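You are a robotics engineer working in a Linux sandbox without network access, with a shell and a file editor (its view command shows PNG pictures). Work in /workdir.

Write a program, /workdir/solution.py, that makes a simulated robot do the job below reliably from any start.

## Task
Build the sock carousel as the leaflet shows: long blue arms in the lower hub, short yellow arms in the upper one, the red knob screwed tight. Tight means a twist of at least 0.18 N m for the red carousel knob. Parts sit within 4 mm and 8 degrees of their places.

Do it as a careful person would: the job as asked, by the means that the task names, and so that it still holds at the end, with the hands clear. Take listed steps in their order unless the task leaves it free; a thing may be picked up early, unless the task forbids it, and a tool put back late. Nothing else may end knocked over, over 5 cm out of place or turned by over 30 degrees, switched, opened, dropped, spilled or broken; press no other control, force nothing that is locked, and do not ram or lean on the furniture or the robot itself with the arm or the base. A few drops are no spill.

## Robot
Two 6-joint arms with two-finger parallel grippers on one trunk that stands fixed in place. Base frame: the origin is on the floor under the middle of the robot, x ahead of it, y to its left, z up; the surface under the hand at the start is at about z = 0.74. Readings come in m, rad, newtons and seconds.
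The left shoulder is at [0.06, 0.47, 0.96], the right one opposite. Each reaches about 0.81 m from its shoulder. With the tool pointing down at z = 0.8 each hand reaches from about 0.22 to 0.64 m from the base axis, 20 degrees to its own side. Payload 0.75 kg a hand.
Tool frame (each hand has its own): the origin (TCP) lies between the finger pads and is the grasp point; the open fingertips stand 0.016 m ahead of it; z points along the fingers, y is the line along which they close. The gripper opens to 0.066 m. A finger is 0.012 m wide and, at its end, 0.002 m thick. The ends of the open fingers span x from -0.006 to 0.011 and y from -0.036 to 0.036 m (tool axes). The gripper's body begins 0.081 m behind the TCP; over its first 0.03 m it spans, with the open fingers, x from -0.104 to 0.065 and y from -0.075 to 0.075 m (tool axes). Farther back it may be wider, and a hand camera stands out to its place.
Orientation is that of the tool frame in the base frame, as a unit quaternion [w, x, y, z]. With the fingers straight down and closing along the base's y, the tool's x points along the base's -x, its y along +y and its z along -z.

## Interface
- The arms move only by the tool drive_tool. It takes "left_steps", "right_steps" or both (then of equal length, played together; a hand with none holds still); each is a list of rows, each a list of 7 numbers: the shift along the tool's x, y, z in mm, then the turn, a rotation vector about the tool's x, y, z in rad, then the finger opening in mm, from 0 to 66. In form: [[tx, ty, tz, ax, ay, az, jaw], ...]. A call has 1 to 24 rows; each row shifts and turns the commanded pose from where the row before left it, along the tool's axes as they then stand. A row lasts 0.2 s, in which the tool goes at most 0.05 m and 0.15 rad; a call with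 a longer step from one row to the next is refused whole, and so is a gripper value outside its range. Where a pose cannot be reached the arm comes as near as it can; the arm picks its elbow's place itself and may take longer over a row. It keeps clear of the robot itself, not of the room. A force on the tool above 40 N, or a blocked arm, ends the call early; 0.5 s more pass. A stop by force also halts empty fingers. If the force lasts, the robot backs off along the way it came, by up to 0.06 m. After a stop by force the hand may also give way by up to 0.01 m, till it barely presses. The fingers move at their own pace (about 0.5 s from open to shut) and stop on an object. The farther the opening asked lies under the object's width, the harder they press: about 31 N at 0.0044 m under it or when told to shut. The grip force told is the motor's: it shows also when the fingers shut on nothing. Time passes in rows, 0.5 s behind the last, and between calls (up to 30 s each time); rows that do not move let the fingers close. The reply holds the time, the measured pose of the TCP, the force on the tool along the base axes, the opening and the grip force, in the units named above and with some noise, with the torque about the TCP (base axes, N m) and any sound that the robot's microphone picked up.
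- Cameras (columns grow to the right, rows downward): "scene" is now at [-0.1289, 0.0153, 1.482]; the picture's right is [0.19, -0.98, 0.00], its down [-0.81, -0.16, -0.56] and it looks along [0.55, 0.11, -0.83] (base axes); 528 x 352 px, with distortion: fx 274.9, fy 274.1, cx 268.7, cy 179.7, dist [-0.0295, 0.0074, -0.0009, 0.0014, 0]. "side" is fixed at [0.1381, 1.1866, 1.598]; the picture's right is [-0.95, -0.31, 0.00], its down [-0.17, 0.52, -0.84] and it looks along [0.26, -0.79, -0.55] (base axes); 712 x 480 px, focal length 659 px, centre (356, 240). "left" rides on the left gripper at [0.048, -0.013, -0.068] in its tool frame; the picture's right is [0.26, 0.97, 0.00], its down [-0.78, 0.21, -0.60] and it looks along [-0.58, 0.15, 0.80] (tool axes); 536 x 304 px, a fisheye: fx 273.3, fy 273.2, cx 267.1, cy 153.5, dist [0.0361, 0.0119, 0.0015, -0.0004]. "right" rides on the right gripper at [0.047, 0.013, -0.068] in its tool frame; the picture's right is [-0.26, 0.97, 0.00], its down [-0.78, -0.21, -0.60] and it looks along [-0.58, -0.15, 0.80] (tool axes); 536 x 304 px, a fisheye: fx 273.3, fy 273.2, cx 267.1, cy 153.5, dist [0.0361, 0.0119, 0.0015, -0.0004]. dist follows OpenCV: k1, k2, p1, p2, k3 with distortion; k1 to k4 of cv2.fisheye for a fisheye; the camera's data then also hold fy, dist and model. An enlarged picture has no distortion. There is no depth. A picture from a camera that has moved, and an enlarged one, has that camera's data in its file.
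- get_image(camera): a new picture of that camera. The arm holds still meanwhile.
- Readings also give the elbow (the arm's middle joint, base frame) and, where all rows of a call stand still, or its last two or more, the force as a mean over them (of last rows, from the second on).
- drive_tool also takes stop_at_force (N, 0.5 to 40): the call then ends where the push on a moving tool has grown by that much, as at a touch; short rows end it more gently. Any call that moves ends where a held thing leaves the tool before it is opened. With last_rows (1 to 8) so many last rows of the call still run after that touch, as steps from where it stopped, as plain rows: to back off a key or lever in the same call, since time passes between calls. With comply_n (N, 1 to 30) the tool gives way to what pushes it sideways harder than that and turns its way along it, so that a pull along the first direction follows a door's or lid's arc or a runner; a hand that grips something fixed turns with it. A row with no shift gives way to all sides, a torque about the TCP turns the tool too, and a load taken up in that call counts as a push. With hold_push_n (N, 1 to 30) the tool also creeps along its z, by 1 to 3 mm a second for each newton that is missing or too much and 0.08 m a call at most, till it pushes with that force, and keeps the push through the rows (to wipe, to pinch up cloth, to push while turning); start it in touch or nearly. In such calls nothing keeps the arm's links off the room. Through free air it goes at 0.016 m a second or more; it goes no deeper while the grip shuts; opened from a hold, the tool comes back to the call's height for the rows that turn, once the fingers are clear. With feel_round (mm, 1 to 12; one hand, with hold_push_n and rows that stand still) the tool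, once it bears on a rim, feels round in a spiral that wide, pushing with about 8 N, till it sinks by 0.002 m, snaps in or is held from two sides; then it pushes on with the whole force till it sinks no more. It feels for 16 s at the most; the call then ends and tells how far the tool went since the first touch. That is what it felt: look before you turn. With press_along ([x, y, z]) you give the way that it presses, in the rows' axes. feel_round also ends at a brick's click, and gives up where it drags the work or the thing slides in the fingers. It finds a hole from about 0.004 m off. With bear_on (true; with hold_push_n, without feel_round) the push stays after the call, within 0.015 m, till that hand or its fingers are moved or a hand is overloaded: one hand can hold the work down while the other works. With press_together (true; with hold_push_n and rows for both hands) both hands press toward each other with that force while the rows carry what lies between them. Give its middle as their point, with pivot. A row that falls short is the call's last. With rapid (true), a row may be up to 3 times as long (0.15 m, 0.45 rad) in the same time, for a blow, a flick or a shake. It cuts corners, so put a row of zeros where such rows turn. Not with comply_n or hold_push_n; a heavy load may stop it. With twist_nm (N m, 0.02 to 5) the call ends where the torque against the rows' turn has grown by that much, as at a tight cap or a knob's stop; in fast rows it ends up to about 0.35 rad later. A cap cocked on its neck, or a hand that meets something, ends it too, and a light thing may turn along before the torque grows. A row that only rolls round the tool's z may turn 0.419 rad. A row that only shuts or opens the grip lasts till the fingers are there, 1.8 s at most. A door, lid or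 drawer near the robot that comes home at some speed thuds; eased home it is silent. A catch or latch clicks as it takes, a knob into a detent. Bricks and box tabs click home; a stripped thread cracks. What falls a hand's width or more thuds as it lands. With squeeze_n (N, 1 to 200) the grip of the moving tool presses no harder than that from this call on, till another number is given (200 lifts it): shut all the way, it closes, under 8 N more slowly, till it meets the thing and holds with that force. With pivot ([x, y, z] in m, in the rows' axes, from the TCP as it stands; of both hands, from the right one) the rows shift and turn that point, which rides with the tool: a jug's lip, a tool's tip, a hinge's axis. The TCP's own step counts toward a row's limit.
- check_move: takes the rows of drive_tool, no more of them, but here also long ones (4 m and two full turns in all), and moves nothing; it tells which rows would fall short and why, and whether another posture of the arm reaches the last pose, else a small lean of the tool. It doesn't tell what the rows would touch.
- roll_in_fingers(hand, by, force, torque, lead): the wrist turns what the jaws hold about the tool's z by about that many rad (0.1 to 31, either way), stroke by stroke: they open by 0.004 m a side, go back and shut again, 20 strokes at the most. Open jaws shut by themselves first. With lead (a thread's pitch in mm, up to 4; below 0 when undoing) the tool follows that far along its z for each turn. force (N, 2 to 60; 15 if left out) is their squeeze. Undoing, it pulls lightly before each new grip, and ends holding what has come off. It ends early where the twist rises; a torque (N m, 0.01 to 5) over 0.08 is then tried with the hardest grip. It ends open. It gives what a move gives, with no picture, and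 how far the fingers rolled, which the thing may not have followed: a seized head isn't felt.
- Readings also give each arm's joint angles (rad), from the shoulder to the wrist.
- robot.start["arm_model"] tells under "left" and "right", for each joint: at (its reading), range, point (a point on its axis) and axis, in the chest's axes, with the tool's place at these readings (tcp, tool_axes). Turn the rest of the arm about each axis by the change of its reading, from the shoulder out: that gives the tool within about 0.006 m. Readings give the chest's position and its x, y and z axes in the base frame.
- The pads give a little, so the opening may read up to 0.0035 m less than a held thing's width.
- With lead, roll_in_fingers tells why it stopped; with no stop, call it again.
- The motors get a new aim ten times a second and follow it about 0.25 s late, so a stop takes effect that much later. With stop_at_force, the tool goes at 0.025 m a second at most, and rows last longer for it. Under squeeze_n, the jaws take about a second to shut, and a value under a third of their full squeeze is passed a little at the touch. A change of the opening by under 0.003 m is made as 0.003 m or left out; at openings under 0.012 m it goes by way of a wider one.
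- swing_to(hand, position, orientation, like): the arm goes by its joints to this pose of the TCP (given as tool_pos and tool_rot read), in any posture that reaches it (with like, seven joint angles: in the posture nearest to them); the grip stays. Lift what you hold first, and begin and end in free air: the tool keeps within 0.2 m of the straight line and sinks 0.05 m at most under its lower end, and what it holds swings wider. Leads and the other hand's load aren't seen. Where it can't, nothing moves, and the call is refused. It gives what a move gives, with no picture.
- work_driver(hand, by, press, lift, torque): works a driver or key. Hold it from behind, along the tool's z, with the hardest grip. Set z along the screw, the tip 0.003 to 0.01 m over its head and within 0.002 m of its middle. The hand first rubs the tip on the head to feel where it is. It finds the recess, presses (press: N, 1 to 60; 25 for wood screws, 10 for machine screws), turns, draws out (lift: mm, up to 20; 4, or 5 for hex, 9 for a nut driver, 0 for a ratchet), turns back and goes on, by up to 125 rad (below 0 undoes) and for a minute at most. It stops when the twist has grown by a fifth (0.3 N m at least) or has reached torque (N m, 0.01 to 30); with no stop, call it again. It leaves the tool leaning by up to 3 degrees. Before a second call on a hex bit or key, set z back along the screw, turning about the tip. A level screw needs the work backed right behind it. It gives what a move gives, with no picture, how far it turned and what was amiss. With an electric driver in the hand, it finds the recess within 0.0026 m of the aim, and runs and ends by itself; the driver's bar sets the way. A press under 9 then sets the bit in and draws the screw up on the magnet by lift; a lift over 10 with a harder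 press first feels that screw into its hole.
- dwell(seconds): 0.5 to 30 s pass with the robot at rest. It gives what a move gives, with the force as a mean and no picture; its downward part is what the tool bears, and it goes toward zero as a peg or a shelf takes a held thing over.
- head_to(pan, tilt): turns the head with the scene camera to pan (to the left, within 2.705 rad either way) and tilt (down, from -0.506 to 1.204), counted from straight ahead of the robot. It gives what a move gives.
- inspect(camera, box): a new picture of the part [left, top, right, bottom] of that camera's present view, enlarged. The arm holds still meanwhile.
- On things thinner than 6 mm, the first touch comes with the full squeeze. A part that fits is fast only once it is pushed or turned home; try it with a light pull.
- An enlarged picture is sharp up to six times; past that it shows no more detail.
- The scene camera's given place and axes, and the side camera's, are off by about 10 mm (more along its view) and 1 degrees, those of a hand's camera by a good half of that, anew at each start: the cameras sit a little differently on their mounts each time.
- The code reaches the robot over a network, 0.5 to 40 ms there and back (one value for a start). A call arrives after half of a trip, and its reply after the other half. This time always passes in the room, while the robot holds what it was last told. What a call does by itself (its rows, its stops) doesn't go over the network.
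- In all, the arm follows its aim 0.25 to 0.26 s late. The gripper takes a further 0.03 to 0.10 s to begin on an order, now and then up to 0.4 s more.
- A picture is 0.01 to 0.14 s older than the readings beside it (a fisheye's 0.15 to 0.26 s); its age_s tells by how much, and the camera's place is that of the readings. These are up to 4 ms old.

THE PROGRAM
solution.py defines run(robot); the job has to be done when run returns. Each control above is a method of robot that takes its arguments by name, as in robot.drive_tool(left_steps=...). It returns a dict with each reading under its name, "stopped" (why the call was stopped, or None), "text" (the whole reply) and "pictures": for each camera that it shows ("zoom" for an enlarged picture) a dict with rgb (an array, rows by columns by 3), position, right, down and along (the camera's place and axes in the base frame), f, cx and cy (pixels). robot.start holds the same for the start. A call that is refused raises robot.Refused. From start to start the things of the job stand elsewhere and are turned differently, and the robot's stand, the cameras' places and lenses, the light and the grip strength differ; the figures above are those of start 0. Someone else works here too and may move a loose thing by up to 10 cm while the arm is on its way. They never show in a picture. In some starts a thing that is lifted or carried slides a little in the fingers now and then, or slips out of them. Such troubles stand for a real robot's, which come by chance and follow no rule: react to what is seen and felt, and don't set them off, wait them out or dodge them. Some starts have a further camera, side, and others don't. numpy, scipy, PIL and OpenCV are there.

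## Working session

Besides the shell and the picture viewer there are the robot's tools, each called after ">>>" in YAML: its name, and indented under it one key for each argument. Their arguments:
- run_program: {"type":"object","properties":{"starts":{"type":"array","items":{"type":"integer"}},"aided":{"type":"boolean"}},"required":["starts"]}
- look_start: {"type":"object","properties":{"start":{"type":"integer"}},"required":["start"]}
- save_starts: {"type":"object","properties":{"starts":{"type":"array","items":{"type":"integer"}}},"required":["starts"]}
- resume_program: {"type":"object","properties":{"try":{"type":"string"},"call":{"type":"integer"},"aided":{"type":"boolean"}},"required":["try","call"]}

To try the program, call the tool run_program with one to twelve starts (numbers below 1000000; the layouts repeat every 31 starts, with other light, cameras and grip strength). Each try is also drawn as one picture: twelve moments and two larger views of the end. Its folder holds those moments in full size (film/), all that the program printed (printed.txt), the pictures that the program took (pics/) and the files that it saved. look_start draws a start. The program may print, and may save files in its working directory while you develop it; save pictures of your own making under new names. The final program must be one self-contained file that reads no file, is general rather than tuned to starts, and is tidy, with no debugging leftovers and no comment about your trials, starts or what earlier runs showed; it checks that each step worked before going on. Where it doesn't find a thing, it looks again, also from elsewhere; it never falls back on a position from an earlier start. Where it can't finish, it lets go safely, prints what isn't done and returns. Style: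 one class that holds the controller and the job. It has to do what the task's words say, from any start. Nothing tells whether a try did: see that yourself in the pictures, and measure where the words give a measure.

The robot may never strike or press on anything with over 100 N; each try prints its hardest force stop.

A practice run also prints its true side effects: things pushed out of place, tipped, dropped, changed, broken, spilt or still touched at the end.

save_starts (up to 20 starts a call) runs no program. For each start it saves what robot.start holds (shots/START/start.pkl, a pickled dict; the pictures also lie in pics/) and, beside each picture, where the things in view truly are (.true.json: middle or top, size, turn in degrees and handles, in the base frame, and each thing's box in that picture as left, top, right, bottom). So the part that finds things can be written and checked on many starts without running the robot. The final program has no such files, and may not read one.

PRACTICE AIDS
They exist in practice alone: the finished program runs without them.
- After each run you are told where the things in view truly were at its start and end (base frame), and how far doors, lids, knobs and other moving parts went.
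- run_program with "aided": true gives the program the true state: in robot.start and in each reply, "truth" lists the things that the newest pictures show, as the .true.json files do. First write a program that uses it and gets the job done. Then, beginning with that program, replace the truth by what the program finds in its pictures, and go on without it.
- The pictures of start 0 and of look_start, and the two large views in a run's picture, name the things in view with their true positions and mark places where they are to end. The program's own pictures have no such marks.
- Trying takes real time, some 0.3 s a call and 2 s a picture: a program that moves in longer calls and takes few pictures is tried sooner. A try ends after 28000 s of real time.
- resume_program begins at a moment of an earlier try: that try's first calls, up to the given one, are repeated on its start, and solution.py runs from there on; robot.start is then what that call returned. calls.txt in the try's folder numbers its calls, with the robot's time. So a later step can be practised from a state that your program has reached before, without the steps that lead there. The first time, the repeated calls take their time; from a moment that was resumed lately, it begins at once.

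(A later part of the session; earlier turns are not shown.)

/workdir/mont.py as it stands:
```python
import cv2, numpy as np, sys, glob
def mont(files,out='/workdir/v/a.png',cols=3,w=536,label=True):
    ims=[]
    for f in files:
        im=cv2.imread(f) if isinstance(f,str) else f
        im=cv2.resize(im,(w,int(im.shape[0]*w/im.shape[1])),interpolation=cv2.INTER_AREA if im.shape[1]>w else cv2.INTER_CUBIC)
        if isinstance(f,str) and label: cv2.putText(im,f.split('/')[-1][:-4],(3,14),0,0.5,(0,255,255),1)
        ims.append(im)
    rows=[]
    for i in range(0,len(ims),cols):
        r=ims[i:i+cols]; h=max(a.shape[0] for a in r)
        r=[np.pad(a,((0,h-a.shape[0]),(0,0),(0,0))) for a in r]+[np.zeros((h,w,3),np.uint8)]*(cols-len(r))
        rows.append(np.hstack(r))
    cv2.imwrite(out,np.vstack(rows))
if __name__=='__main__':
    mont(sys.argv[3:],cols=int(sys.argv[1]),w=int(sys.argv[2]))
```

```bash
cd /workdir; grep -v "refused\|REFUSED" runs/021_start2/log.txt | cut -c1-260 | head -130
```

```text
STEP 0 prepare []
rough [306.    32.93 740.  ] knob m1.00
 locate 2 hub 0.93 230 [353.45 416.45 752.42] [-9.14 -5.85 11.97  0.11  0.43 -1.85]
 locate 3 hub 0.99 368 [370.34 415.54 755.49] [17.13  1.14  0.42  0.52 -2.01  0.04]
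 locate 4 hub 0.97 333 [366.21 410.81 753.9 ] [ 4.   -9.07 -0.57 -1.05 -1.04 -0.39]
 locate 5 hub 0.93 292 [360.87 415.89 743.51] [-0.05 -0.21 -0.28  0.2  -0.4   0.  ]
 locate 6 hub 0.96 318 [362.04 415.96 744.28] [ 0.36  0.05  0.27 -0.05 -0.29  0.13]
 locate 7 hub 0.97 330 [361.82 415.73 744.47] [-0.01 -0.32 -0.07 -0.2   0.05 -0.  ]
 locate 8 foot 0.90 240 [484.52 -35.19 739.7 ] [ 2.   -9.45 -1.25 -0.14  0.12  0.01]
 locate 9 foot 0.93 108 [484.58 -35.66 738.97] [ 0.06 -0.47 -0.73  0.05  0.15  0.  ]
 locate 10 hub 0.98 217 [ 449.42 -290.36  736.18] [  6.6  -11.29  -7.85  -1.68   0.19  -1.93]
 locate 11 hub 0.12 -239 [ 472.01 -261.05  731.74] [13.83 34.37 -3.79 -1.72 -1.19  3.65]
 locate 12 hub 0.13 -201 [ 475.42 -273.74  737.96] [20.39 23.07  2.58 -0.19 -0.04  4.12]
 locate 13 hub 0.13 -199 [ 471.92 -271.27  737.57] [16.35 24.49  2.07 -0.74  0.84  0.91]
 locate 14 hub 0.12 -148 [ 488.59 -259.53  737.34] [29.19 40.34  2.32  0.99 -3.57  0.22]
 locate 15 hub 0.13 -213 [ 467.11 -252.57  737.06] [ 6.64 41.17  1.34 -3.07  0.64  0.66]
 locate 16 foot 0.80 192 [489.45 -36.26 725.33] [  5.47  -0.26 -14.81   1.48   0.31  -0.04]
 locate 17 foot 0.92 148 [497.86 -29.14 726.6 ] [ 8.38  7.19  1.14 -0.99  1.01  0.  ]
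eye [  6.31 -18.18 -11.95  -1.02   0.19  -0.28] [304.    32.93 740.  ]
cal [(array([ 0.03, -0.04,  0.09, -0.72,  0.15, -0.6 ]), array([ 0.69,  3.6 , 11.15])), (array([-0.01,  0.02, -0.05, -0.14,  0.49, -1.24]), array([ -8.02, -10.05, -16.  ]))] [ 2.12  0.46  0.7   0.91  0.7   0.53  0.79  2.07  0.02  1.97 10.8 ]
survey [array([528, 568]), array([1062,  866]), array([1608, 1116])] [1073, 655, 829] 27s
survey [array([528, 574]), array([1057, 1005]), array([1072,  883])] [1118, 784, 692] 100s
fine blue hub e4 dy0 dt-0 m0.58; knob m0.98; blue arm e4 dy-0 dt1 m0.89; blue arm e5 dy180 dt3 m0.89; blue arm e4 dy0 dt1 m0.93; blue arm e3 dy180 dt3 m0.91; yellow hub e64 dy0 dt2 m0.55; cover e3 dy0 dt2 m0.48; spool e14 dy0 dt2 m0.54; yellow arm e42 dy180 dt
CHECKPOINT 0 call 105 t 164.4 real 445 cpu 154
STEP 1 slide_foot []
 locate 24 foot 0.84 99 [484.13 -35.18 740.29] [-0.68 -0.03  0.29  0.06 -0.04  0.  ]
 locate 25 foot 0.71 165 [486.36 -35.99 740.12] [ 2.23 -0.81 -0.17 -0.67 -0.82  0.23]
  glide left [482. -32. 826.] miss [-0.3  0.2 -3.4] [-0.2 -0.1 -0.1] q [-52.  60.  77. -14. -29.  10.] F [-5.1, 6.5, 4.8] w 30.0
  creep [-0.2  0.2 -8.4] cmd [-0.7 -0.1 -8.6] -> [-0.4 -0.  -0.1] F [-5.2, 6.9, 4.8]
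  creep [-0.4 -0.  -9.1] cmd [-0.5 -0.1 -9.1] -> [0.5 0.2 0.4] F [-5.4, 7.0, 4.8]
  creep [ 0.5  0.2 -7.6] cmd [ 2.8  2.1 -7.6] -> [ 0.7 -0.2 -0.6] F [-4.9, 5.8, 5.0]
  jaw left (0, 20) 9.7 17.7 [ 0.4 -0.2 -0.9]
  glide left [383.  79. 808.] miss [-0.6 -1.6  3.9] [ 0.  -0.4  0.1] q [-53.  50. 114. -10. -55.   3.] F [9.3, -11.9, -12.9] w 9.7
  glide left [360. 104. 841.] miss [-1.4 -1.2  1.7] [ 0.1 -0.2  0.1] q [-54.  41. 123. -10. -56.   3.] F [2.9, -2.7, -8.9] w 29.7
 locate 26 foot 0.71 61 [384.42  74.84 740.43] [-3.85 -1.83  0.43  0.03  0.01 -0.  ]
CHECKPOINT 1 call 131 t 197.8 real 512 cpu 158
STEP 2 clear_knob []
 examine 27 knob 0.91 [464.1 181.6 741.1] hd 2 tilt 0
plan knob [464. 182. 741.] ('left', 'left', (20, 0), (20, 0), 'room 8.0 cost 0', array([-36.,  55.,  69.,   0.,  57.,  67.])) 0.0s
 locate 29 knob 0.84 97 [464.71 182.22 742.55] [ 0.64  0.61  1.41 -0.19 -0.01 -0.01]
  glide left [464. 180. 794.] miss [-0.7  0.6 -1.9] [ 0.3  0.3 -0.1] q [-36.  52.  69.  -0.  59.  68.] F [1.5, -2.1, 3.6] w 48.9
  creep [-0.7  0.7 -6.9] cmd [-0.8  0.7 -7.1] -> [ 0.1  0.1 -0.6] F [2.8, -1.7, 3.3]
  creep [ 0.1  0.1 -9.6] cmd [ 0.1  0.1 -9.6] -> [0.1 0.1 0.4] F [2.1, -0.8, 3.2]
  creep [ 0.1  0.1 -7.6] cmd [ 0.1  0.1 -7.6] -> [0.  0.2 0.1] F [2.0, -1.2, 3.4]
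  jaw left (0, 200) 28.1 28.2 [ 0.5  0.7 -0.6]
  glide left [465. 181. 816.] miss [ 0.9 -0.1  3.6] [-0.3 -0.2  0.1] q [-36.  50.  69.  -0.  62.  68.] F [-1.0, 1.1, -4.4] w 28.1
 grip 30 [-0.1 -0.1 -0.8 -0.2  0.5 -0.1]
  glide left [454. 538. 782.] miss [-0.9  0.4 -1.2] [ 0.1 -0.  -0.1] q [10. 39. 97.  0. 43. 95.] F [1.6, 0.4, 2.8] w 28.1
  creep [ 0.  0. -5.] cmd [-0.1  0.  -5.1] -> [ 0.2  0.2 -0.4] F [1.7, -0.2, 3.8]
  creep [ 0.1  0.1 -4. ] cmd [ 0.1  0.1 -4. ] -> [1.2 0.4 1.3] F [0.1, 0.6, 3.3]
  creep [ 0.6  0.2 -3. ] cmd [ 4.1  0.8 -0.6] -> [-0.3 -0.3 -1.1] F [-9.0, -1.9, 4.4]
  creep [-0.1 -0.1 -3. ] cmd [ 1.4 -1.9 -3. ] -> [-1.8 -0.2 -2.6] F [-10.1, -1.5, 8.7]
 sink False 12.1 of 15.0 extra calls 0
  glide left [456. 537. 822.] miss [1.5 0.8 4. ] [-0.3 -0.1  0. ] q [10. 35. 96.  0. 50. 95.] F [-0.8, 0.1, -5.4] w 39.2
CHECKPOINT 2 call 162 t 232.9 real 586 cpu 159
STEP 3 add_round ['post']
 examine 31 post 0.95 [336.  313.2 739.8] hd -1 tilt 1
plan post [336. 313. 740.] ('left', 'left', (45, 62), (45, 62), 'room 8.0 cost 26', array([ -56.,   53.,   96.,   43.,   83., -157.])) 6.7s
 locate 33 post 0.96 198 [334.52 313.63 739.89] [-1.5   0.44  0.12  0.37  0.66  0.1 ]
  glide left [333. 309. 811.] miss [ 1.4 -0.2 -1.3] [-0.1 -0.1  0. ] q [ -56.   50.   97.   43.   85. -155.] F [-3.7, 4.9, 4.5] w 44.0
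  creep [ 1.4 -0.1 -6.3] cmd [ 2.4 -0.  -6. ] -> [-0.4  0.1  1. ] F [-4.0, 6.1, 3.4]
  creep [-0.4  0.1 -8. ] cmd [-1.9 -1.4 -8.3] -> [ 0.3 -0.6 -0.1] F [-3.5, 4.9, 4.1]
  creep [ 0.3 -0.6 -8.1] cmd [ 1.7  0.6 -7.8] -> [-0.3  0.4 -1. ] F [-4.2, 4.9, 5.1]
  jaw left (0, 200) 23.0 27.8 [ 0.8 -0.8 -1.1]
  glide left [334. 308. 834.] miss [ 0.5 -0.9  3.5] [ 0.1  0.1 -0.1] q [ -56.   47.   97.   43.   87. -153.] F [4.9, -6.2, -6.3] w 23.0
 grip 34 [-0.4  0.2  0.1  0.2 -0.1  0.2]
enter left post {'cost': np.float64(19.0), 'q': array([-70.,  26.,  81.,  66.,  65., -96.]), 'fall': np.int64(0), 'low': array([ -70.,   52.,   91.,   87.,   56., -138.])}
 observe 35 0.90 0.81 [0.87 0.71 0.9 ] part [ 0.   0.2 -0.2] [-0.2  0.3 -1.7] work [-1.  -1.7  0.2] [ 0.1  0.1 -0. ] cam [-4.4 -2.3 15.5]
  creep [ 0.1 -2.6 -3.2] cmd [-1.3 -5.4  1.5] -> [-0.4  0.3 -1.7] F [-2.1, 8.8, -1.8]
 observe 38 0.94 0.85 [0.89 0.35 0.93] part [-0.2 -0.2 -0. ] [-0.4 -0.5 -0.2] work [-1.3 -0.5  0.1] [ 0.   0.1 -0. ] cam [-5.4 -3.4 15.8]
  creep [-1.1  0.1 -9.8] cmd [ -1.8   1.  -14.5] -> [ 0.2  0.7 -0.7] F [0.7, -1.3, 3.2]
 observe 41 0.80 0.84 [0.76 0.15 0.91] part [ 0.4 -0.  -0.9] [ 3.2 -0.7 -0.1] work [ 0.4  1.9 -1.2] [ 0.   0.1 -0. ] cam [-3.9 -0.4 14.3]
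  glide left [ 381.   73. 1041.] miss [1.1 0.9 1. ] [ 0.1 -0.  -0.3] q [-70.  27.  80.  63.  64. -95.] F [-0.6, -0.5, -3.8] w 22.7
  creep [ 1.1  0.6 -4. ] cmd [ 0.6  4.  -7.9] -> [-0.4 -0.1 -0.8] F [2.6, -11.0, -0.8]
 observe 44 0.82 0.83 [0.78 0.4  0.9 ] part [ 0.1 -0.1  0.1] [-0.1 -0.1  0.8] work [ 0.7  1.9 -0.2] [ 0.   0.1 -0. ] cam [-3.1  1.8 13.9]
  creep [ 0.6  1.7 -3.9] cmd [ 0.6  1.7 -3.9] -> [ 0.2 -0.4 -0.5] F [3.4, -11.5, -0.3]
 observe 47 0.81 0.92 [0.81 0.55 0.89] part [0.2 0.4 0.9] [-2.4  1.2  1.1] work [-1.2 -2.2 -4.1] [ 0.1  0.1 -0. ] cam [-5.1 -2.9 10.7]
  glide left [ 379.   73. 1035.] miss [ 0.4  0.5 -0.1] [ 0.1 -0.4  0.1] q [-70.  27.  82.  67.  64. -99.] F [-0.3, 1.5, 1.8] w 22.7
  creep [ 0.8  0.5 -9.1] cmd [ 3.   0.2 -9.4] -> [-0.9 -0.3 -1.2] F [-1.1, -3.3, 4.2]
 observe 50 0.81 0.92 [0.81 0.15 0.9 ] part [-0.2  0.   0.2] [-0.7  0.2 -1.1] work [-1.1 -2.  -4.6] [ 0.  0. -0.] cam [-4.3 -2.7 11.8]
  creep [-1.9 -2.2 -6.5] cmd [-4.2 -3.2 -6.3] -> [-2.1 -1.3 -6.6] F [-0.5, 2.8, 7.9]
 observe 53 0.82 0.87 [0.82 0.2  0.86] part [-0.4 -0.  -0.1] [-0.4  0.  -1.4] work [-1.  -0.5  1.7] [ 0.  0. -0.] cam [-5.1 -3.2 13.3]
  creep [-2.6 -1.9 -5.3] cmd [-2.6 -1.9 -5.3] -> [-3.6 -1.  -5. ] F [-0.4, 3.4, 11.1]
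 observe 56 0.82 0.85 [0.77 0.15 0.93] part [-0.6  0.5 -0. ] [-0.7  0.9 -0.1] work [-0.5 -1.1  0.2] [0. 0. 0.] cam [-4.7 -3.6 13.3]
  creep [-3.5 -2.5 -5.4] cmd [-3.5 -2.5 -5.4] -> [-3.6 -2.  -5.2] F [1.1, 6.0, 13.6]
  glide left [ 379.   70. 1045.] miss [0.  1.6 1.7] [-0.2  0.1 -0. ] q [ -71.   28.   81.   69.   65. -100.] F [1.0, 0.0, -5.5] w 22.7
 grip 59 [-0.1  0.3  0.6  0.7 -0.   0.3]
 observe 60 0.83 0.52 [0.58 0.17 0.94] part [-0.1 -0.1  0.2] [-0.6  0.1  0.3] work [-11.9   8.3   4.4] [-0.  0.  0.] cam [ 3.6 -0.3  0.8]
  creep [-15.6   8.6  -2.3] cmd [-17.4  10.8  -6.8] -> [-0.5 -0.8  0.5] F [4.2, -10.5, -0.3]
 observe 63 0.78 0.64 [0.56 1.   0.91] part [ 0.   0.1 -0.1] [0.2 0.1 0.2] work [-1.   0.6  2.9] [ 0.   0.1 -0. ] cam [ 3.7  4.1 -3.8]
  creep [-0.5 -0.7 -4.7] cmd [ -0.4  -4.2 -22.3] -> [ 0.6 -1.1  0.9] F [0.3, -1.8, 2.5]
 observe 66 0.80 0.58 [0.56 0.08 0.98] part [-0.3 -0.1  0. ] [-0.4 -0.  -0.4] work [-6.   8.6  5.8] [-0.   0.1 -0. ] cam [ 4.1 -0.5 -2.5]
  creep [-4.8  7.5  2.1] cmd [-5.4 11.  18.7] -> [-0.9  1.3 -1.5] F [4.2, -9.7, -1.2]
 observe 69 0.80 0.28 [0.43 0.06 0.97] part [-0.2 -0.1  0.1] [-0.4  0.  -0.2] work [ 0.9  1.1 -0.3] [-0.  0.  0.] cam [3.2 4.2 1.2]
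  glide left [ 358.   86. 1058.] miss [-0.6  1.1  0.6] [0.  0.1 0. ] q [ -73.   23.   86.   69.   67. -101.] F [0.2, 0.1, -5.6] w 22.7
 grip 72 [-0.  -0.2  1.1  0.1 -0.3  0.2]
 observe 73 0.87 0.50 [0.58 0.14 0.96] part [0.5 0.1 0. ] [ 0.5 -0.   2.5] work [-1.   8.7  2.8] [ 0.  0. -0.] cam [ -2.2 -11.3  -0.3]
  glide left [ 357.   96. 1060.] miss [-0.4  2.3  0.3] [-0.2  0.2 -0.2] q [ -72.   21.   87.   68.   66. -100.] F [2.6, -10.2, -0.4] w 22.7
  creep [-0.5  2.3 -3.8] cmd [ 0.1  2.2 -2.9] -> [-0.5 -0.5 -0.1] F [2.1, -10.3, -0.2]
 observe 76 0.86 0.44 [0.56 0.15 0.94] part [ 0.1 -0.  -0. ] [ 0.1 -0.   1.6] work [3.3 5.8 3.5] [-0.1 -0.  -0. ] cam [ -3.6 -11.8   3.9]
  glide left [ 358.   96. 1061.] miss [-0.2  0.8  0.5] [ 0.1 -0.2 -0. ] q [ -72.   21.   87.   67.   66. -100.] F [0.6, 0.4, -5.9] w 22.7
 grip 79 [-0.1  0.   1.  -0.2 -0.1  0.1]
PRINT Setback: the post does not go in.
        bearing=heading(self.other(hand).shoulder - self.foot.pose[:3, 3]), rise=10))
        ^^^^^^^^^^^^^^^^^^^^^^^^^^^^^^^^^^^^^^^^^^^^^^^^^^^^^^^^^^^^^^^^^^^^^^^^^^^^^
  File "/workdir/exp.py", line 52, in enter
    log('enter',hand.name,hand.held.name,{k:(np.round(v) if k!='slot' else v) for k,v in vars(task.way).items()}); return super().enter(hand,task)
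                                                                                                                          ~~~~~~~~~~~~~^^^^^^^^^^^
  File "/workdir/core.py", line 1676, in enter
    raise RuntimeError("the %s does not go in" % part.name)
RuntimeError: the post does not go in

  glide left [ 358.   95. 1065.] miss [ 0.3 -0.   1.9] [-0.1 -0.2 -0.2] q [ -72.   21.   87.   67.   67. -100.] F [0.8, -0.4, -5.0] w 22.7
  glide left [465. 409. 810.] miss [ 1.5 -0.3 -0.4] [ 0.5 -0.1  0. ] q [ 13.  41. 122.  67. -55. -18.] F [-4.0, -1.3, 4.1] w 22.7
  creep [ 0.  0. -5.] cmd [-5.6 -3.8 -7.5] -> [-1.2  0.9 -0.3] F [1.9, 0.8, 3.6]
  creep [-0.6  0.4 -4. ] cmd [ 4.3  3.8 -2. ] -> [ 0.8 -0.1  0.2] F [-6.2, -2.2, 5.1]
  creep [ 0.4 -0.  -3. ] cmd [ 0.7 -2.2 -2.6] -> [-0.1  0.1 -0.6] F [-5.6, -1.3, 4.5]
  creep [-0.   0.1 -3. ] cmd [-0.  -0.  -2.9] -> [-1.   0.5 -2.1] F [-5.6, -0.8, 8.3]
 sink True 12.2 of 15.0 extra calls 0
  glide left [434. 440. 820.] miss [-0.3  1.   1.5] [-0.1  0.   0.1] q [ 21.  39. 127.  74. -58. -18.] F [5.2, 1.6, -8.0] w 33.5
 examine 80 post 0.98 [469.3 403.5 748.4] hd -0 tilt 0
plan post [469. 404. 748.] ('left', 'left', (45, 62), (45, 62), 'room 8.0 cost 25', array([ 12.,  44., 122.,  65., -55., -15.])) 8.9s
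 locate 82 post 0.99 207 [469.35 404.21 748.11] [ 0.03  0.69 -0.25  0.17  0.13  0.07]
  glide left [466. 407. 820.] miss [ 0.8  0.2 -0.1] [-0.1 -0.1  0.1] q [ 12.  39. 123.  68. -53. -20.] F [-5.9, -0.1, 4.3] w 43.5
  creep [ 0.9  0.2 -5.1] cmd [ 1.2  1.9 -5.1] -> [-0.3 -0.4 -0.4] F [-5.7, -2.3, 5.3]
  creep [-0.3 -0.4 -9.4] cmd [-0.8 -3.2 -9.4] -> [-0.1  0.8 -0.9] F [-4.5, 0.1, 5.2]
  creep [-0.1  0.8 -8.9] cmd [ 0.5  3.7 -8.9] -> [ 0.2 -1.1  0.7] F [-5.0, -1.4, 5.9]
  jaw left (0, 200) 22.4 28.3 [1.  1.1 0.4]
  glide left [467. 409. 842.] miss [ 0.4 -0.6  1.6] [-0.2 -0.1 -0. ] q [ 13.  35. 123.  71. -53. -24.] F [6.1, 1.1, -7.9] w 22.4
 grip 83 [-0.5  0.1  0.7  0.3  0.1 -0. ]
```

```bash
cd /workdir/runs/021_start2; python3 ../../mont.py 3 500 035_obs.jpg 036_obs.jpg 037_obs.jpg 038_obs.jpg 039_obs.jpg 040_obs.jpg
```

```text
(no output)
```

View /workdir/v/a.png

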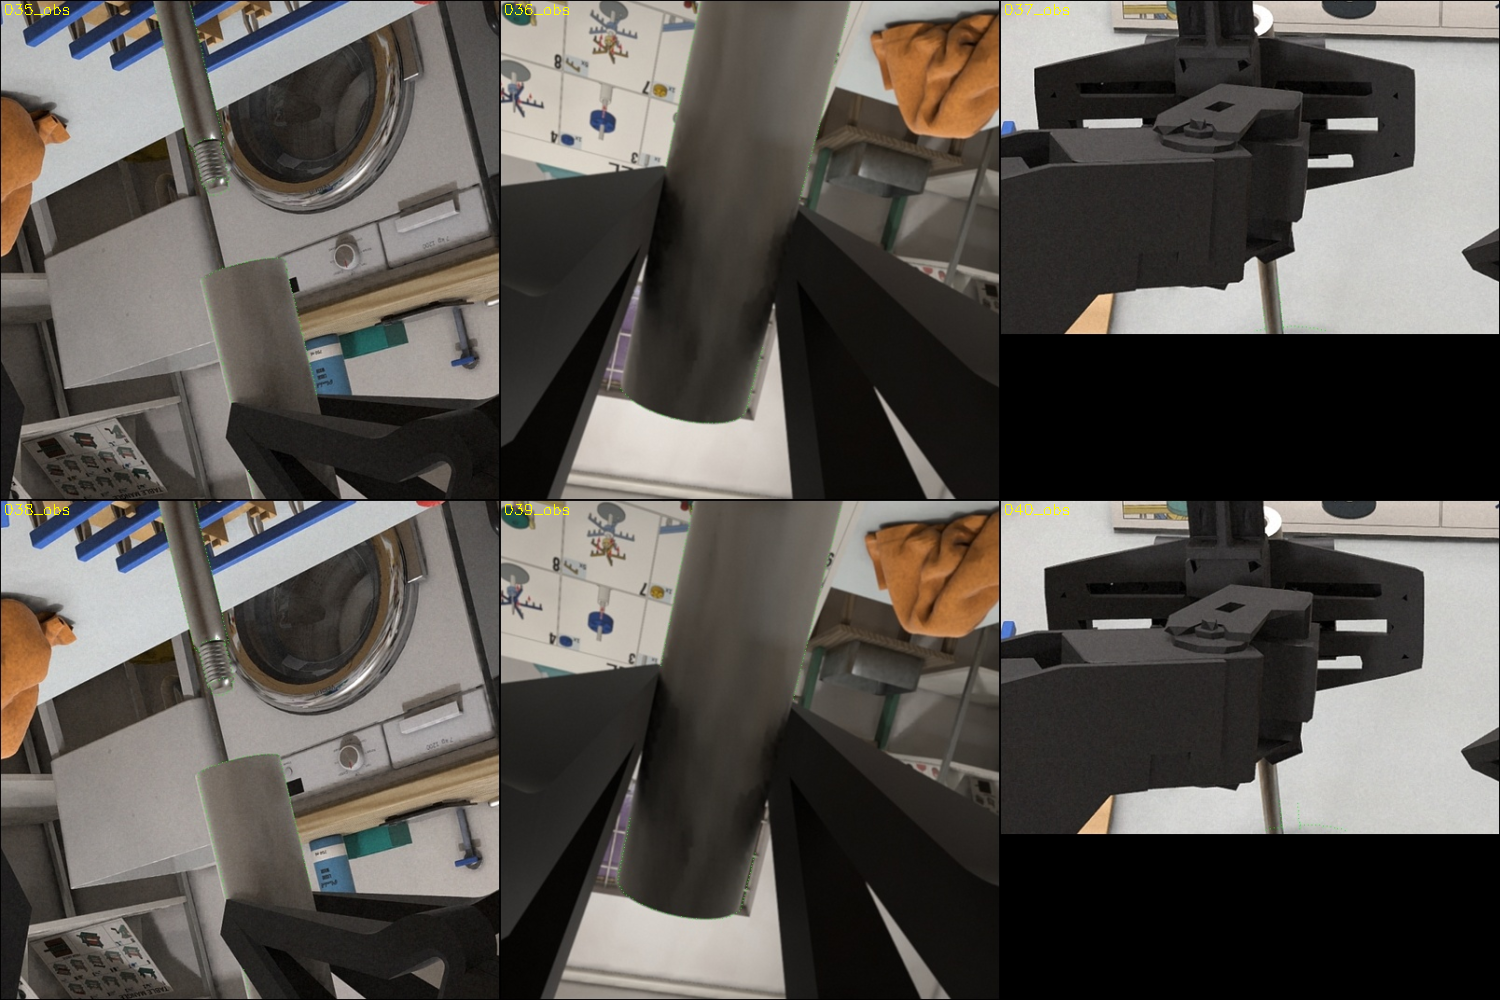

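```bash
cd /workdir; awk '/CHECKPOINT 8/{f=1} f' runs/021_start0/log.txt | grep -v "refused\|REFUSED\|^    \|^  File" | cut -c1-220 | head -50; grep "^fine\|^cal\|^rough" runs/021_start0/log.txt | cut -c1-500
```

```text
CHECKPOINT 8 call 650 t 661.4 real 1615 cpu 129
STEP 9 add_arm [5]
plan blue arm [602. 523. 759.] ('left', 'left', (0, 85, -15, 0), (0, 85, -15, 0), 'room 8.0 cost 63', array([ 3., 69., 41., -7., 56., 36.])) 0.2s
 examine 192 blue arm 0.96 [602.9 522.8 761.9] hd -30 tilt 1
plan blue arm [603. 523. 762.] ('left', 'left', (0, 85, -15, 0), (0, 85, -15, 0), 'room 8.0 cost 65', array([  4.,  71.,  37., -11.,  61.,  38.])) 0.1s
 locate 194 arm 0.97 259 [603.76 523.18 758.38] [ 0.51  0.82 -3.5   3.28  1.43  0.42]
  glide left [677. 481. 794.] miss [ 0.2 -0.4 -0.7] [-0.1 -0.3  0.1] q [ 3. 69. 37. -6. 62. 35.] F [0.9, 0.5, 3.4] w 28.0
  creep [ 0.3 -0.4 -5.7] cmd [ 2.3 -0.4 -2. ] -> [ 1.   0.1 -0. ] F [-12.7, -0.5, 2.5]
  creep [ 1.   0.1 -9. ] cmd [ 2.2  1.  -8.8] -> [-0.9  0.1  0.1] F [-12.4, -0.1, 2.3]
  creep [-0.9  0.1 -7.9] cmd [-3.5 -1.6 -9.4] -> [-1.   0.3 -1. ] F [2.8, 0.7, 3.2]
  jaw left (0, 200) 6.8 30.9 [-0.3 -0.1 -0.7]
  glide left [677. 480. 817.] miss [-0.1  0.5  1.1] [ 0.2 -0.2 -0.1] q [ 3. 67. 36. -6. 65. 34.] F [-0.1, 0.8, -5.1] w 6.8
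 grip 195 [ 0.5  0.1  5.7 -2.2 -1.   0.2]
enter left blue arm {'cost': np.float64(28.0), 'heading': np.float64(-125.0), 'q': array([-57.,  57.,  36., -12.,  80.,  70.]), 'low': array([-57.,  59.,  42., -13.,  73.,  71.]), 'slot': 0, 'turn': np.float64(0.0)}
PRINT Setback: no free way for the left hand.
RuntimeError: no free way for the left hand

PRINT Setback: no place to put the blue arm down.
RuntimeError: no place to put the blue arm down

PRINT Setback: no place to put the blue arm down.
RuntimeError: no place to put the blue arm down

PRINT Setback: no place to put the blue arm down.
RuntimeError: no place to put the blue arm down

PRINT Setback: no place to put the blue arm down.
RuntimeError: no place to put the blue arm down

PRINT Setback: no place to put the blue arm down.
RuntimeError: no place to put the blue arm down

PRINT Setback: no place to put the blue arm down.
RuntimeError: no place to put the blue arm down

PRINT Setback: no place to put the blue arm down.
RuntimeError: no place to put the blue arm down

FAILED Traceback (most recent call last):
RuntimeError: too many setbacks

rough [304.    59.49 740.  ] knob m1.00; blue arm e7 dy-13 dt85 m0.97
cal [(array([-1.31,  0.04,  0.08,  1.33, -1.72,  2.3 ]), array([-3.94, -0.11, -0.66])), (array([-0.7 , -0.23,  0.08,  0.55,  1.38, -2.59]), array([-5.02,  1.56,  2.63]))] [0.65 2.05 1.01 0.92 0.75 0.9  2.21 3.81 1.14 1.48 1.31 1.2  1.83 1.19 1.64 3.62]
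fine foot e4 dy0 dt0 m0.86; blue hub e6 dy0 dt1 m0.92; knob m0.98; post e7 dy0 dt0 m0.89; blue arm e10 dy-0 dt0 m0.90; blue arm e10 dy-1 dt1 m0.91; blue arm e5 dy-1 dt0 m0.95; blue arm e10 dy-1 dt2 m0.90; blue arm e10 dy-1 dt3 m0.88; cover e5 dy0 dt0 m0.82; yellow arm e5 dy-0 dt1 m0.96; yellow arm e5 dy-1 dt4 m0.90; yellow arm e6 dy-1 dt-1 m0.92 [0.91 0.89]
```

```bash
cd /workdir; grep "^fine\|^cal\|^rough" runs/021_start5/log.txt | cut -c1-500; awk '/CHECKPOINT 4/{f=1} f' runs/021_start5/log.txt | grep -v "refused\|REFUSED\|^    \|^  File" | cut -c1-220 | head -90
```

```text
rough [366.    52.27 740.  ] knob m0.90; blue arm e40 dy-8 dt-6 m1.00; yellow arm e4 dy-180 dt6 m0.97
cal [(array([ 0.43,  0.14, -0.05, -1.02,  0.94,  2.33]), array([ -5.16,   6.04, -14.77])), (array([-0.75, -0.04, -0.3 ,  3.29, -0.99, -1.25]), array([-9.87,  3.06, -1.1 ]))] [0.86 1.14 1.75 1.06 1.54 1.03 2.54 4.   3.52 2.35 1.69 2.04 1.46 2.9  7.38 9.76]
fine blue hub e5 dy0 dt-0 m0.81; knob m0.96; blue arm e4 dy0 dt4 m0.82; blue arm e3 dy-179 dt0 m0.75; yellow hub e6 dy0 dt0 m0.99; cover e6 dy0 dt0 m0.80; spool e5 dy0 dt0 m0.76; yellow arm e7 dy1 dt0 m0.95; yellow arm e6 dy0 dt1 m0.91; yellow arm e7 dy0 dt0 m0.96; yellow arm e5 dy0 dt1 m0.82; yellow arm e8 dy1 dt2 m0.88 [0.96 0.94]
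CHECKPOINT 4 call 351 t 374.9 real 916 cpu 89
STEP 5 add_arm [1]
plan blue arm [405. 247. 767.] ('left', 'left', (0, 30, 30, 180), (0, 30, 30, 180), 'room 8.0 cost 23', array([-24.,  61.,  60., -14.,  86., 164.])) 0.3s
 examine 103 blue arm 0.93 [402.5 248.6 769. ] hd -4 tilt 1
plan blue arm [402. 249. 769.] ('left', 'left', (0, 30, 30, 180), (0, 30, 30, 180), 'room 8.0 cost 24', array([-26.,  62.,  59., -11.,  87., 160.])) 0.2s
 locate 105 arm 0.90 213 [400.62 247.31 764.69] [-1.79 -1.46 -4.25 -3.54  1.8  -0.41]
  glide left [432. 246. 796.] miss [-0.4 -1.1 -0.8] [-0.5  0.   0.2] q [-25.  60.  59. -13.  90. 163.] F [-10.2, 4.7, 2.4] w 28.1
  creep [-0.4 -1.2 -5.8] cmd [-5.3 -0.7 -8.1] -> [0.4 1.  1.6] F [5.1, -2.2, 2.0]
  creep [0.4 1.  0.6] cmd [4.1 1.7 3.5] -> [ 1.1 -0.4 -0.2] F [-10.0, 4.9, 2.1]
  creep [ 1.1 -0.4 -8.2] cmd [ 2.5 -1.1 -9.1] -> [-0.7  0.2 -0.5] F [-9.4, 4.6, 3.3]
  creep [-0.7  0.2 -8.5] cmd [ -5.6   0.4 -10.7] -> [-0.7  0.2 -0.4] F [2.8, -1.8, 2.7]
  jaw left (0, 200) 6.2 24.1 [-0.8 -0.5 -0.6]
  glide left [431. 245. 819.] miss [ 0.3 -0.3  0.5] [-0.1  0.4 -0.1] q [-25.  57.  60. -13.  92. 163.] F [-0.8, -0.5, -4.5] w 6.2
 grip 106 [ 0.5 -6.3 -4.2 -4.1 -2.3  1.8]
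enter left blue arm {'cost': np.float64(13.0), 'heading': np.float64(137.0), 'q': array([-48.,  28.,  91.,  -4.,  30.,  -1.]), 'low': array([-48.,  33.,  94.,  -5.,  22.,   0.]), 'slot': 4, 'turn': np.float64(0.0)}
 observe 107 0.80 0.70 [0.79 0.37 0.7 ] part [ 1.9 -2.6  1.7] [-1.3  0.5 -0.2] work [ 1.5 -7.4 -5.2] [ 0.1  0.2 -0. ] cam [-1.6 -8.1 -3.8]
  glide left [399.  83. 909.] miss [-0.3  0.3 -2.3] [-0.1  0.4 -0.2] q [-47.  29.  91.  -7.  28.   1.] F [-3.4, 2.9, 1.5] w 6.2
  creep [-0.4  0.6 -6.6] cmd [ -3.3   3.8 -11.7] -> [ 0.5 -0.5  1.5] F [2.1, -1.9, 3.2]
 observe 110 0.77 0.75 [0.81 0.39 0.69] part [ 1.2 -0.9 -0.2] [-0.4 -0.  -0.1] work [ 0.8 -0.9 -0.4] [-0.  -0.3  0. ] cam [ 0.1 -8.9 -3.4]
  glide left [399.  83. 901.] miss [ 0.9 -0.9  0.3] [ 0.1 -0.1 -0.2] q [-47.  30.  92.  -8.  27.   2.] F [-6.8, 7.1, -0.3] w 6.2
  creep [ 0.9 -1.  -3.6] cmd [ 1.7 -1.6 -3. ] -> [ 0.8 -0.7  0.8] F [-5.1, 5.8, 0.7]
 observe 113 0.82 0.81 [0.83 0.46 0.79] part [-1.2  1.1  1.6] [-3.5 -0.3  0.1] work [-0.8  1.9  1.2] [-0.2  0.  -0.1] cam [-0.7 -7.1 -2.6]
  glide left [400.  85. 897.] miss [-0.2  0.4  0.1] [0.  0.  0.1] q [-46.  30.  92. -18.  26.  10.] F [3.9, -6.5, 0.1] w 6.2
  creep [-0.2  0.3 -4.9] cmd [ -1.6   1.7 -16.1] -> [ 0.1  0.1 -0.3] F [0.1, -2.1, 3.2]
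 observe 116 0.70 0.86 [0.82 0.6  0.88] part [-1.1  0.8  2.4] [-3.8 -0.  -0.1] work [-1.7  0.4  2.2] [-0.2  0.2  0.3] cam [-2.3 -7.6 -0.7]
  glide left [400.  84. 897.] miss [1.6 0.4 0.4] [ 0.1 -0.2  0. ] q [-44.  30.  93. -26.  27.  16.] F [-4.9, 3.9, -1.6] w 6.2
  creep [ 1.6  0.3 -7.5] cmd [ -0.9   3.9 -17.4] -> [-1.  -1.1 -0.6] F [1.2, -0.9, 3.0]
 observe 119 0.70 0.88 [0.82 0.6  0.9 ] part [-0.8  0.6  0.9] [-0.5 -0.7  0.1] work [-0.5  0.5  1.2] [-0.1  0.  -0.2] cam [-3.2 -6.6  0.4]
  creep [-0.6 -1.6 -0.8] cmd [ 0.  -5.6  3.3] -> [-1.  -0.9  1. ] F [-5.3, 6.9, -0.5]
 observe 122 0.77 0.90 [0.79 0.39 0.91] part [0.2 0.2 0.5] [-2.4  0.3 -0. ] work [-0.1  0.3  0.3] [ 0.1  0.  -0.2] cam [-3.5 -6.3  0.6]
  glide left [400.  85. 896.] miss [-0.4  0.2  0.7] [0.2 0.2 0.1] q [-43.  31.  93. -34.  27.  24.] F [0.7, -1.1, -4.5] w 6.2
  creep [-0.6  0.1 -8.9] cmd [ -4.8   5.5 -33.1] -> [ 1.3 -1.5 -1. ] F [1.3, -0.7, 2.6]
 observe 125 0.81 0.93 [0.85 0.4  0.9 ] part [ 0.1 -0.1 -0.5] [ 0.5 -0.1 -0. ] work [ 0.4 -0.7 -0.1] [ 0.  -0.1  0.2] cam [-2.8 -6.9  0.6]
  glide left [400.  84. 897.] miss [ 1.4 -1.7  0.4] [-0.   0.1 -0.1] q [-43.  30.  94. -33.  27.  23.] F [-3.5, 3.7, -3.3] w 6.2
  creep [ 1.4 -1.7 -9.7] cmd [ -1.9   1.8 -23.1] -> [ 0.9  1.4 -1.9] F [1.7, -1.5, 3.2]
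 observe 128 0.70 0.90 [0.78 0.39 0.84] part [-0.1  0.   0.2] [-0.3  0.1 -0.1] work [-0.3  0.4  0.1] [ 0.   0.1 -0. ] cam [-3.3 -6.7  0.7]
  creep [ 0.9  1.6 -2.1] cmd [ 2.7  3.3 -2.1] -> [-0.7  0.   0. ] F [0.8, -0.4, 2.1]
  glide left [401.  85. 909.] miss [ 0.1  0.1 -1.3] [ 0.1 -0.2 -0.1] q [-43.  29.  93. -33.  28.  23.] F [0.4, 1.4, -5.3] w 6.0
 grip 131 [-0.2 -0.4 -1.5 -1.4 -1.4  0.2]
 observe 132 0.52 0.89 [0.73 0.42 0.72] part [-2.1  0.5  4.3] [ 3.1  2.1 -0.4] work [-1.1  1.5  1.6] [-0.1  0.4 -0.3] cam [-5.4 -5.5  1.7]
  glide left [401.  85. 908.] miss [ 0.6  0.2 -0.2] [ 0.  -0.1  0.1] q [-44.  29.  92. -26.  29.  16.] F [-6.2, 6.4, 0.0] w 6.0
  creep [ 0.6  0.1 -4.2] cmd [ 2.8  0.6 -3.4] -> [ 0.3  0.4 -0.9] F [-6.5, 4.9, 0.8]
 observe 135 0.62 0.88 [0.82 0.42 0.65] part [-0.9 -1.   0.2] [10.1  0.2 -0.1] work [ 0.1  0.1 -0.2] [ 0.1 -0.1 -0.1] cam [-5.5 -5.   1.6]
  glide left [401.  86. 899.] miss [0.8 0.  0.4] [ 0.1  0.  -0. ] q [-48.  30.  92.  -4.  27.  -2.] F [-1.8, 3.0, 1.1] w 6.0
  creep [ 0.8 -0.  -3.6] cmd [ 0.3  2.7 -6.2] -> [ 0.1  0.5 -0.1] F [0.3, -2.7, 3.4]
 observe 138 0.87 0.90 [0.94 0.68 0.92] part [-1.  -1.   0.7] [12.4  0.6 -0. ] work [ 0.1  0.4 -0.3] [-0.3 -0.4  0.4] cam [-3.8 -5.1  2.2]
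  glide left [402.  86. 895.] miss [-0.5 -1.3  0.7] [ 0.1 -0.5  0.1] q [-53.  32.  89.  22.  32. -22.] F [-4.4, 7.2, 0.1] w 6.0
  creep [-0.5 -1.5 -4. ] cmd [-0.3 -2.5 -3.5] -> [ 0.1 -0.  -0.8] F [-3.8, 5.8, 1.8]
 observe 141 0.89 0.91 [0.95 0.63 0.95] part [ 0.7 -0.5 -0.7] [ 3.   0.1 -0.1] work [ 0.3 -0.7 -0.4] [-0.1 -0.  -0.2] cam [-3.7 -5.7  1.9]
  glide left [401.  86. 895.] miss [-0.4 -1.   1.1] [-0.1 -0.4  0. ] q [-54.  32.  89.  26.  34. -25.] F [0.6, 1.3, -5.3] w 6.0
  creep [-0.2 -1.2 -6.6] cmd [ -4.2   3.  -29.7] -> [-0.9  0.5 -1.7] F [1.0, -1.4, 3.0]
 observe 144 0.88 0.90 [0.92 0.61 0.95] part [ 1.2 -0.4 -0.8] [ 1.1 -0.3  0.3] work [ 1.3 -0.2 -0.8] [-0.1 -0.  -0.1] cam [-2.4 -5.7  1.1]
  glide left [401.  86. 895.] miss [ 0.4 -0.4  1.9] [-0.1 -0.1 -0.3] q [-54.  32.  89.  29.  33. -26.] F [-0.7, 1.2, -4.9] w 6.0
  creep [ 0.5 -0.4 -7. ] cmd [ -1.5   6.  -27.1] -> [-1.1 -0.3 -2. ] F [0.4, -2.5, 2.7]
 observe 147 0.87 0.92 [0.91 0.67 0.98] part [ 0.5 -0.  -0.5] [ 1.5 -0.1  0.1] work [ 0.  -0.5 -0.2] [-0.2  0.  -0.1] cam [-2.6 -6.5  0.9]
  glide left [401.  85. 896.] miss [ 0.6 -1.5  1.4] [-0.3 -0.1  0. ] q [-55.  32.  89.  30.  34. -28.] F [-4.7, 7.1, -1.5] w 6.0
  creep [ 0.8 -1.4 -8. ] cmd [ 2.  -3.  -6.8] -> [-1.2  1.9 -2. ] F [-4.7, 7.7, 0.4]
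 observe 150 0.87 0.90 [0.91 0.59 0.95] part [ 0.2 -0.2 -0.3] [ 1.7 -0.  -0. ] work [ 0.4  0.1 -0.2] [ 0.1 -0.1 -0.1] cam [-1.8 -6.   0.7]
  creep [-0.8  3.  -2.6] cmd [-1.4  7.7 10.3] -> [ 0.7 -0.6  1.2] F [4.9, -8.1, -3.7]
 observe 153 0.87 0.92 [0.9  0.66 0.97] part [ 0.3 -0.  -0.1] [-0.2 -0.1  0.2] work [-0.3 -0.6  0.3] [-0.1 -0.1 -0. ] cam [-2.  -6.7  1.3]
  creep [ 0.4 -1.7  1.3] cmd [  0.7  -6.9 -10.7] -> [-1.2  0.9 -2. ] F [-4.3, 7.3, 0.0]
  glide left [402.  84. 909.] miss [ 0.5  0.5 -1.3] [-0.3 -0.1  0. ] q [-55.  31.  87.  28.  37. -25.] F [-0.2, 0.6, -5.7] w 6.0
 grip 156 [-0.3  0.  -0.3 -0.1 -0.4  0.2]
 observe 157 0.88 0.88 [0.9  0.54 0.95] part [-3.7  1.   4. ] [-8.6  1.3 -0.8] work [-2.4  2.   2.2] [0.2 0.5 0. ] cam [-5.2 -5.5  2.5]
  glide left [402.  86. 907.] miss [-0.9  0.9 -0.8] [0.1 0.  0.2] q [-52.  30.  88.  18.  34. -18.] F [5.0, -8.3, -1.4] w 6.0
  creep [-1.   0.8 -4.8] cmd [ -0.6   2.1 -10.5] -> [ 0.1 -1.   0.3] F [4.5, -6.0, 0.4]
 observe 160 0.89 0.91 [0.93 0.65 0.96] part [-0.2 -0.   0.3] [-0.4  0.  -0. ] work [-0.1  0.   0.3] [0.  0.3 0.1] cam [-5.8 -5.6  3. ]
  creep [ 0.  -1.4 -7.6] cmd [ -3.4  -1.6 -21.6] -> [-1.5 -0.7 -0.8] F [2.0, -1.0, 3.5]
 observe 163 0.89 0.90 [0.93 0.65 0.96] part [ 0.6 -0.4 -0.8] [ 4.   0.2 -0.1] work [ 0.8 -0.6 -0.8] [-0.1 -0.1  0.2] cam [-4.9 -6.1  2.1]
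  glide left [401.  85. 895.] miss [-1.8 -0.9 -1.3] [ 0.1 -0.   0.3] q [-54.  32.  88.  25.  34. -25.] F [-4.3, 8.1, -0.4] w 6.0
  creep [-1.9 -1.1 -6.3] cmd [ -5.    1.6 -11.8] -> [1.1 1.2 1.7] F [0.8, -0.2, 3.0]
 observe 166 0.88 0.88 [0.91 0.57 0.96] part [ 1.5 -0.6 -1.3] [ 3.6 -0.2  0.2] work [ 1.1 -0.8 -1.1] [ 0.2 -0.3 -0.3] cam [-3.4 -5.9  1.9]
  glide left [401.  85. 895.] miss [-1.8  1.9 -2.6] [-0.   0.4 -0.1] q [-55.  32.  88.  31.  35. -28.] F [1.8, -1.5, -4.2] w 6.0
  creep [ -1.9   2.1 -10.8] cmd [ -6.    6.4 -29.3] -> [ 1.5 -2.6  2.3] F [3.5, -4.6, 1.4]
 observe 169 0.85 0.90 [0.88 0.72 0.93] part [ 1.2 -0.2 -0.8] [ 0.9 -0.4  0.4] work [ 0.5 -0.5 -0.1] [-0.2 -0.2  0. ] cam [-2.3 -6.6  2. ]
  glide left [401.  85. 896.] miss [-0.4  0.3 -0. ] [0.  0.2 0.2] q [-55.  32.  89.  32.  35. -29.] F [-3.3, 6.5, -1.1] w 6.0
  creep [-0.5  0.3 -9.2] cmd [ -2.7   3.7 -18.6] -> [-0.8  0.9 -0.6] F [1.7, -1.1, 2.5]
 observe 172 0.88 0.93 [0.91 0.66 0.99] part [ 0.5 -0.1 -0.4] [ 1.  -0.2  0.1] work [ 0.4  0.1 -0.6] [-0.1  0.  -0.1] cam [-1.9 -6.3  1.3]
  creep [-0.4  1.1 -0.8] cmd [4.3 0.  7.3] -> [ 0.9 -1.2  1.5] F [-3.8, 6.2, -1.0]
 observe 175 0.86 0.91 [0.89 0.68 0.97] part [-0.2  0.1  0. ] [ 0.4  0.1 -0. ] work [-0.3 -0.1  0.1] [ 0.  -0.1  0. ] cam [-1.9 -6.2  1.5]
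  creep [ 0.6 -1.1  0.8] cmd [-1.5 -2.6 -2.4] -> [ 0.3 -0.8  0.1] F [-3.3, 5.8, -0.1]
 observe 178 0.87 0.91 [0.89 0.67 0.97] part [ 0.1 -0.1  0. ] [-0.2  0.  -0. ] work [0.1 0.1 0.2] [ 0.  0. -0.] cam [-1.9 -6.3  1.7]
  creep [ 0.1 -0.2 -5. ] cmd [ 0.1 -1.8 -4.4] -> [-0.1 -0.  -2.3] F [-3.7, 6.2, 2.0]
  creep [-0.7  0.9 -5. ] cmd [ -2.5   6.1 -10.3] -> [-0.3  0.7 -0.7] F [0.8, -2.9, 5.3]
  creep [-0.2  0.3 -5. ] cmd [-0.2  0.3 -5. ] -> [-0.3 -0.2 -2.9] F [0.3, -1.2, 5.8]
 sink True 13.7 of 15.0 extra calls 2
  creep [ 0.  0. -4.] cmd [-0.8  2.2 -6.1] -> [-1.5  0.7 -3.1] F [-0.1, -0.9, 9.1]
 sink False 1.2 of 10.0 extra calls -2
 observe 181 0.37 0.86 [0.66 0.22 0.54] part [1.1 2.  1.2] [0.6 2.6 1.8] work [ 1.4 -2.3 -1.2] [ 1.1  0.5 -5.2] cam [-1.5 -7.4  0. ]
PRINT Setback: the blue arm does not go down.
```

```bash
cd /workdir/runs/021_start5; python3 ../../mont.py 4 400 103_exam.jpg 104_exam.jpg 105_arm.jpg 106_grip.jpg 107_obs.jpg 108_obs.jpg 109_obs.jpg 122_obs.jpg 123_obs.jpg 178_obs.jpg 179_obs.jpg 182_obs.jpg; grep "^ locate" log.txt | head -17 | cut -c1-150
```

```text
 locate 2 hub 0.98 221 [401.67 362.81 727.43] [  3.59  26.95 -20.17   1.55  -2.06   1.63]
 locate 3 hub 0.99 363 [405.44 351.38 732.1 ] [ -4.93 -11.07   4.66  -1.56   1.2   -0.19]
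 locate 4 hub 0.92 297 [404.61 360.73 731.68] [ 9.67  0.52  2.03 -1.1   0.02 -0.29]
 locate 5 hub 0.92 284 [396.85 354.52 744.81] [-0.08 -0.12 -0.2   0.19 -0.44  0.11]
 locate 6 hub 0.94 297 [395.73 355.17 744.58] [ 0.18  0.16  0.21  0.03 -0.12  0.08]
 locate 7 hub 1.00 353 [395.87 355.1  744.63] [ 0.02  0.11 -0.01  0.17  0.27  0.06]
 locate 8 foot 0.92 293 [568.3   74.76 740.09] [-18.15  15.14  -0.23   0.13   0.44   0.03]
 locate 9 foot 0.94 124 [569.35  73.76 738.56] [ 1.07 -1.   -1.53  0.11  0.14  0.  ]
 locate 10 hub 0.99 233 [ 480.17 -235.81  741.49] [ 5.68 26.9  -5.31 -0.66  3.51  2.23]
 locate 11 hub 1.00 375 [ 489.45 -244.69  744.42] [ -2.16 -12.79   2.38   0.16  -1.78   0.58]
 locate 12 hub 0.96 312 [ 473.35 -232.39  742.17] [ 1.28  9.73  0.1   0.96 -0.32  1.19]
 locate 13 hub 0.96 300 [ 480.94 -230.79  751.35] [-1.45  0.2  -0.41 -0.45  0.02 -0.15]
 locate 14 hub 1.00 331 [ 486.59 -225.88  752.92] [ 1.22  1.18 -0.2   0.03 -0.29  0.11]
 locate 15 hub 1.00 361 [ 486.32 -226.79  752.2 ] [-0.31  0.85  0.25  0.4   0.07  0.13]
 locate 16 foot 0.84 213 [568.49  84.9  746.88] [ 0.02 11.52  6.02  0.73 -1.42 -0.03]
 locate 17 foot 0.93 146 [573.12  88.53 744.96] [ 4.58  3.61 -2.07 -0.73  0.31  0.01]
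 locate 24 foot 0.77 74 [571.82  79.2  740.03] [-0.77  0.52  0.03  0.02 -0.01  0.  ]
```

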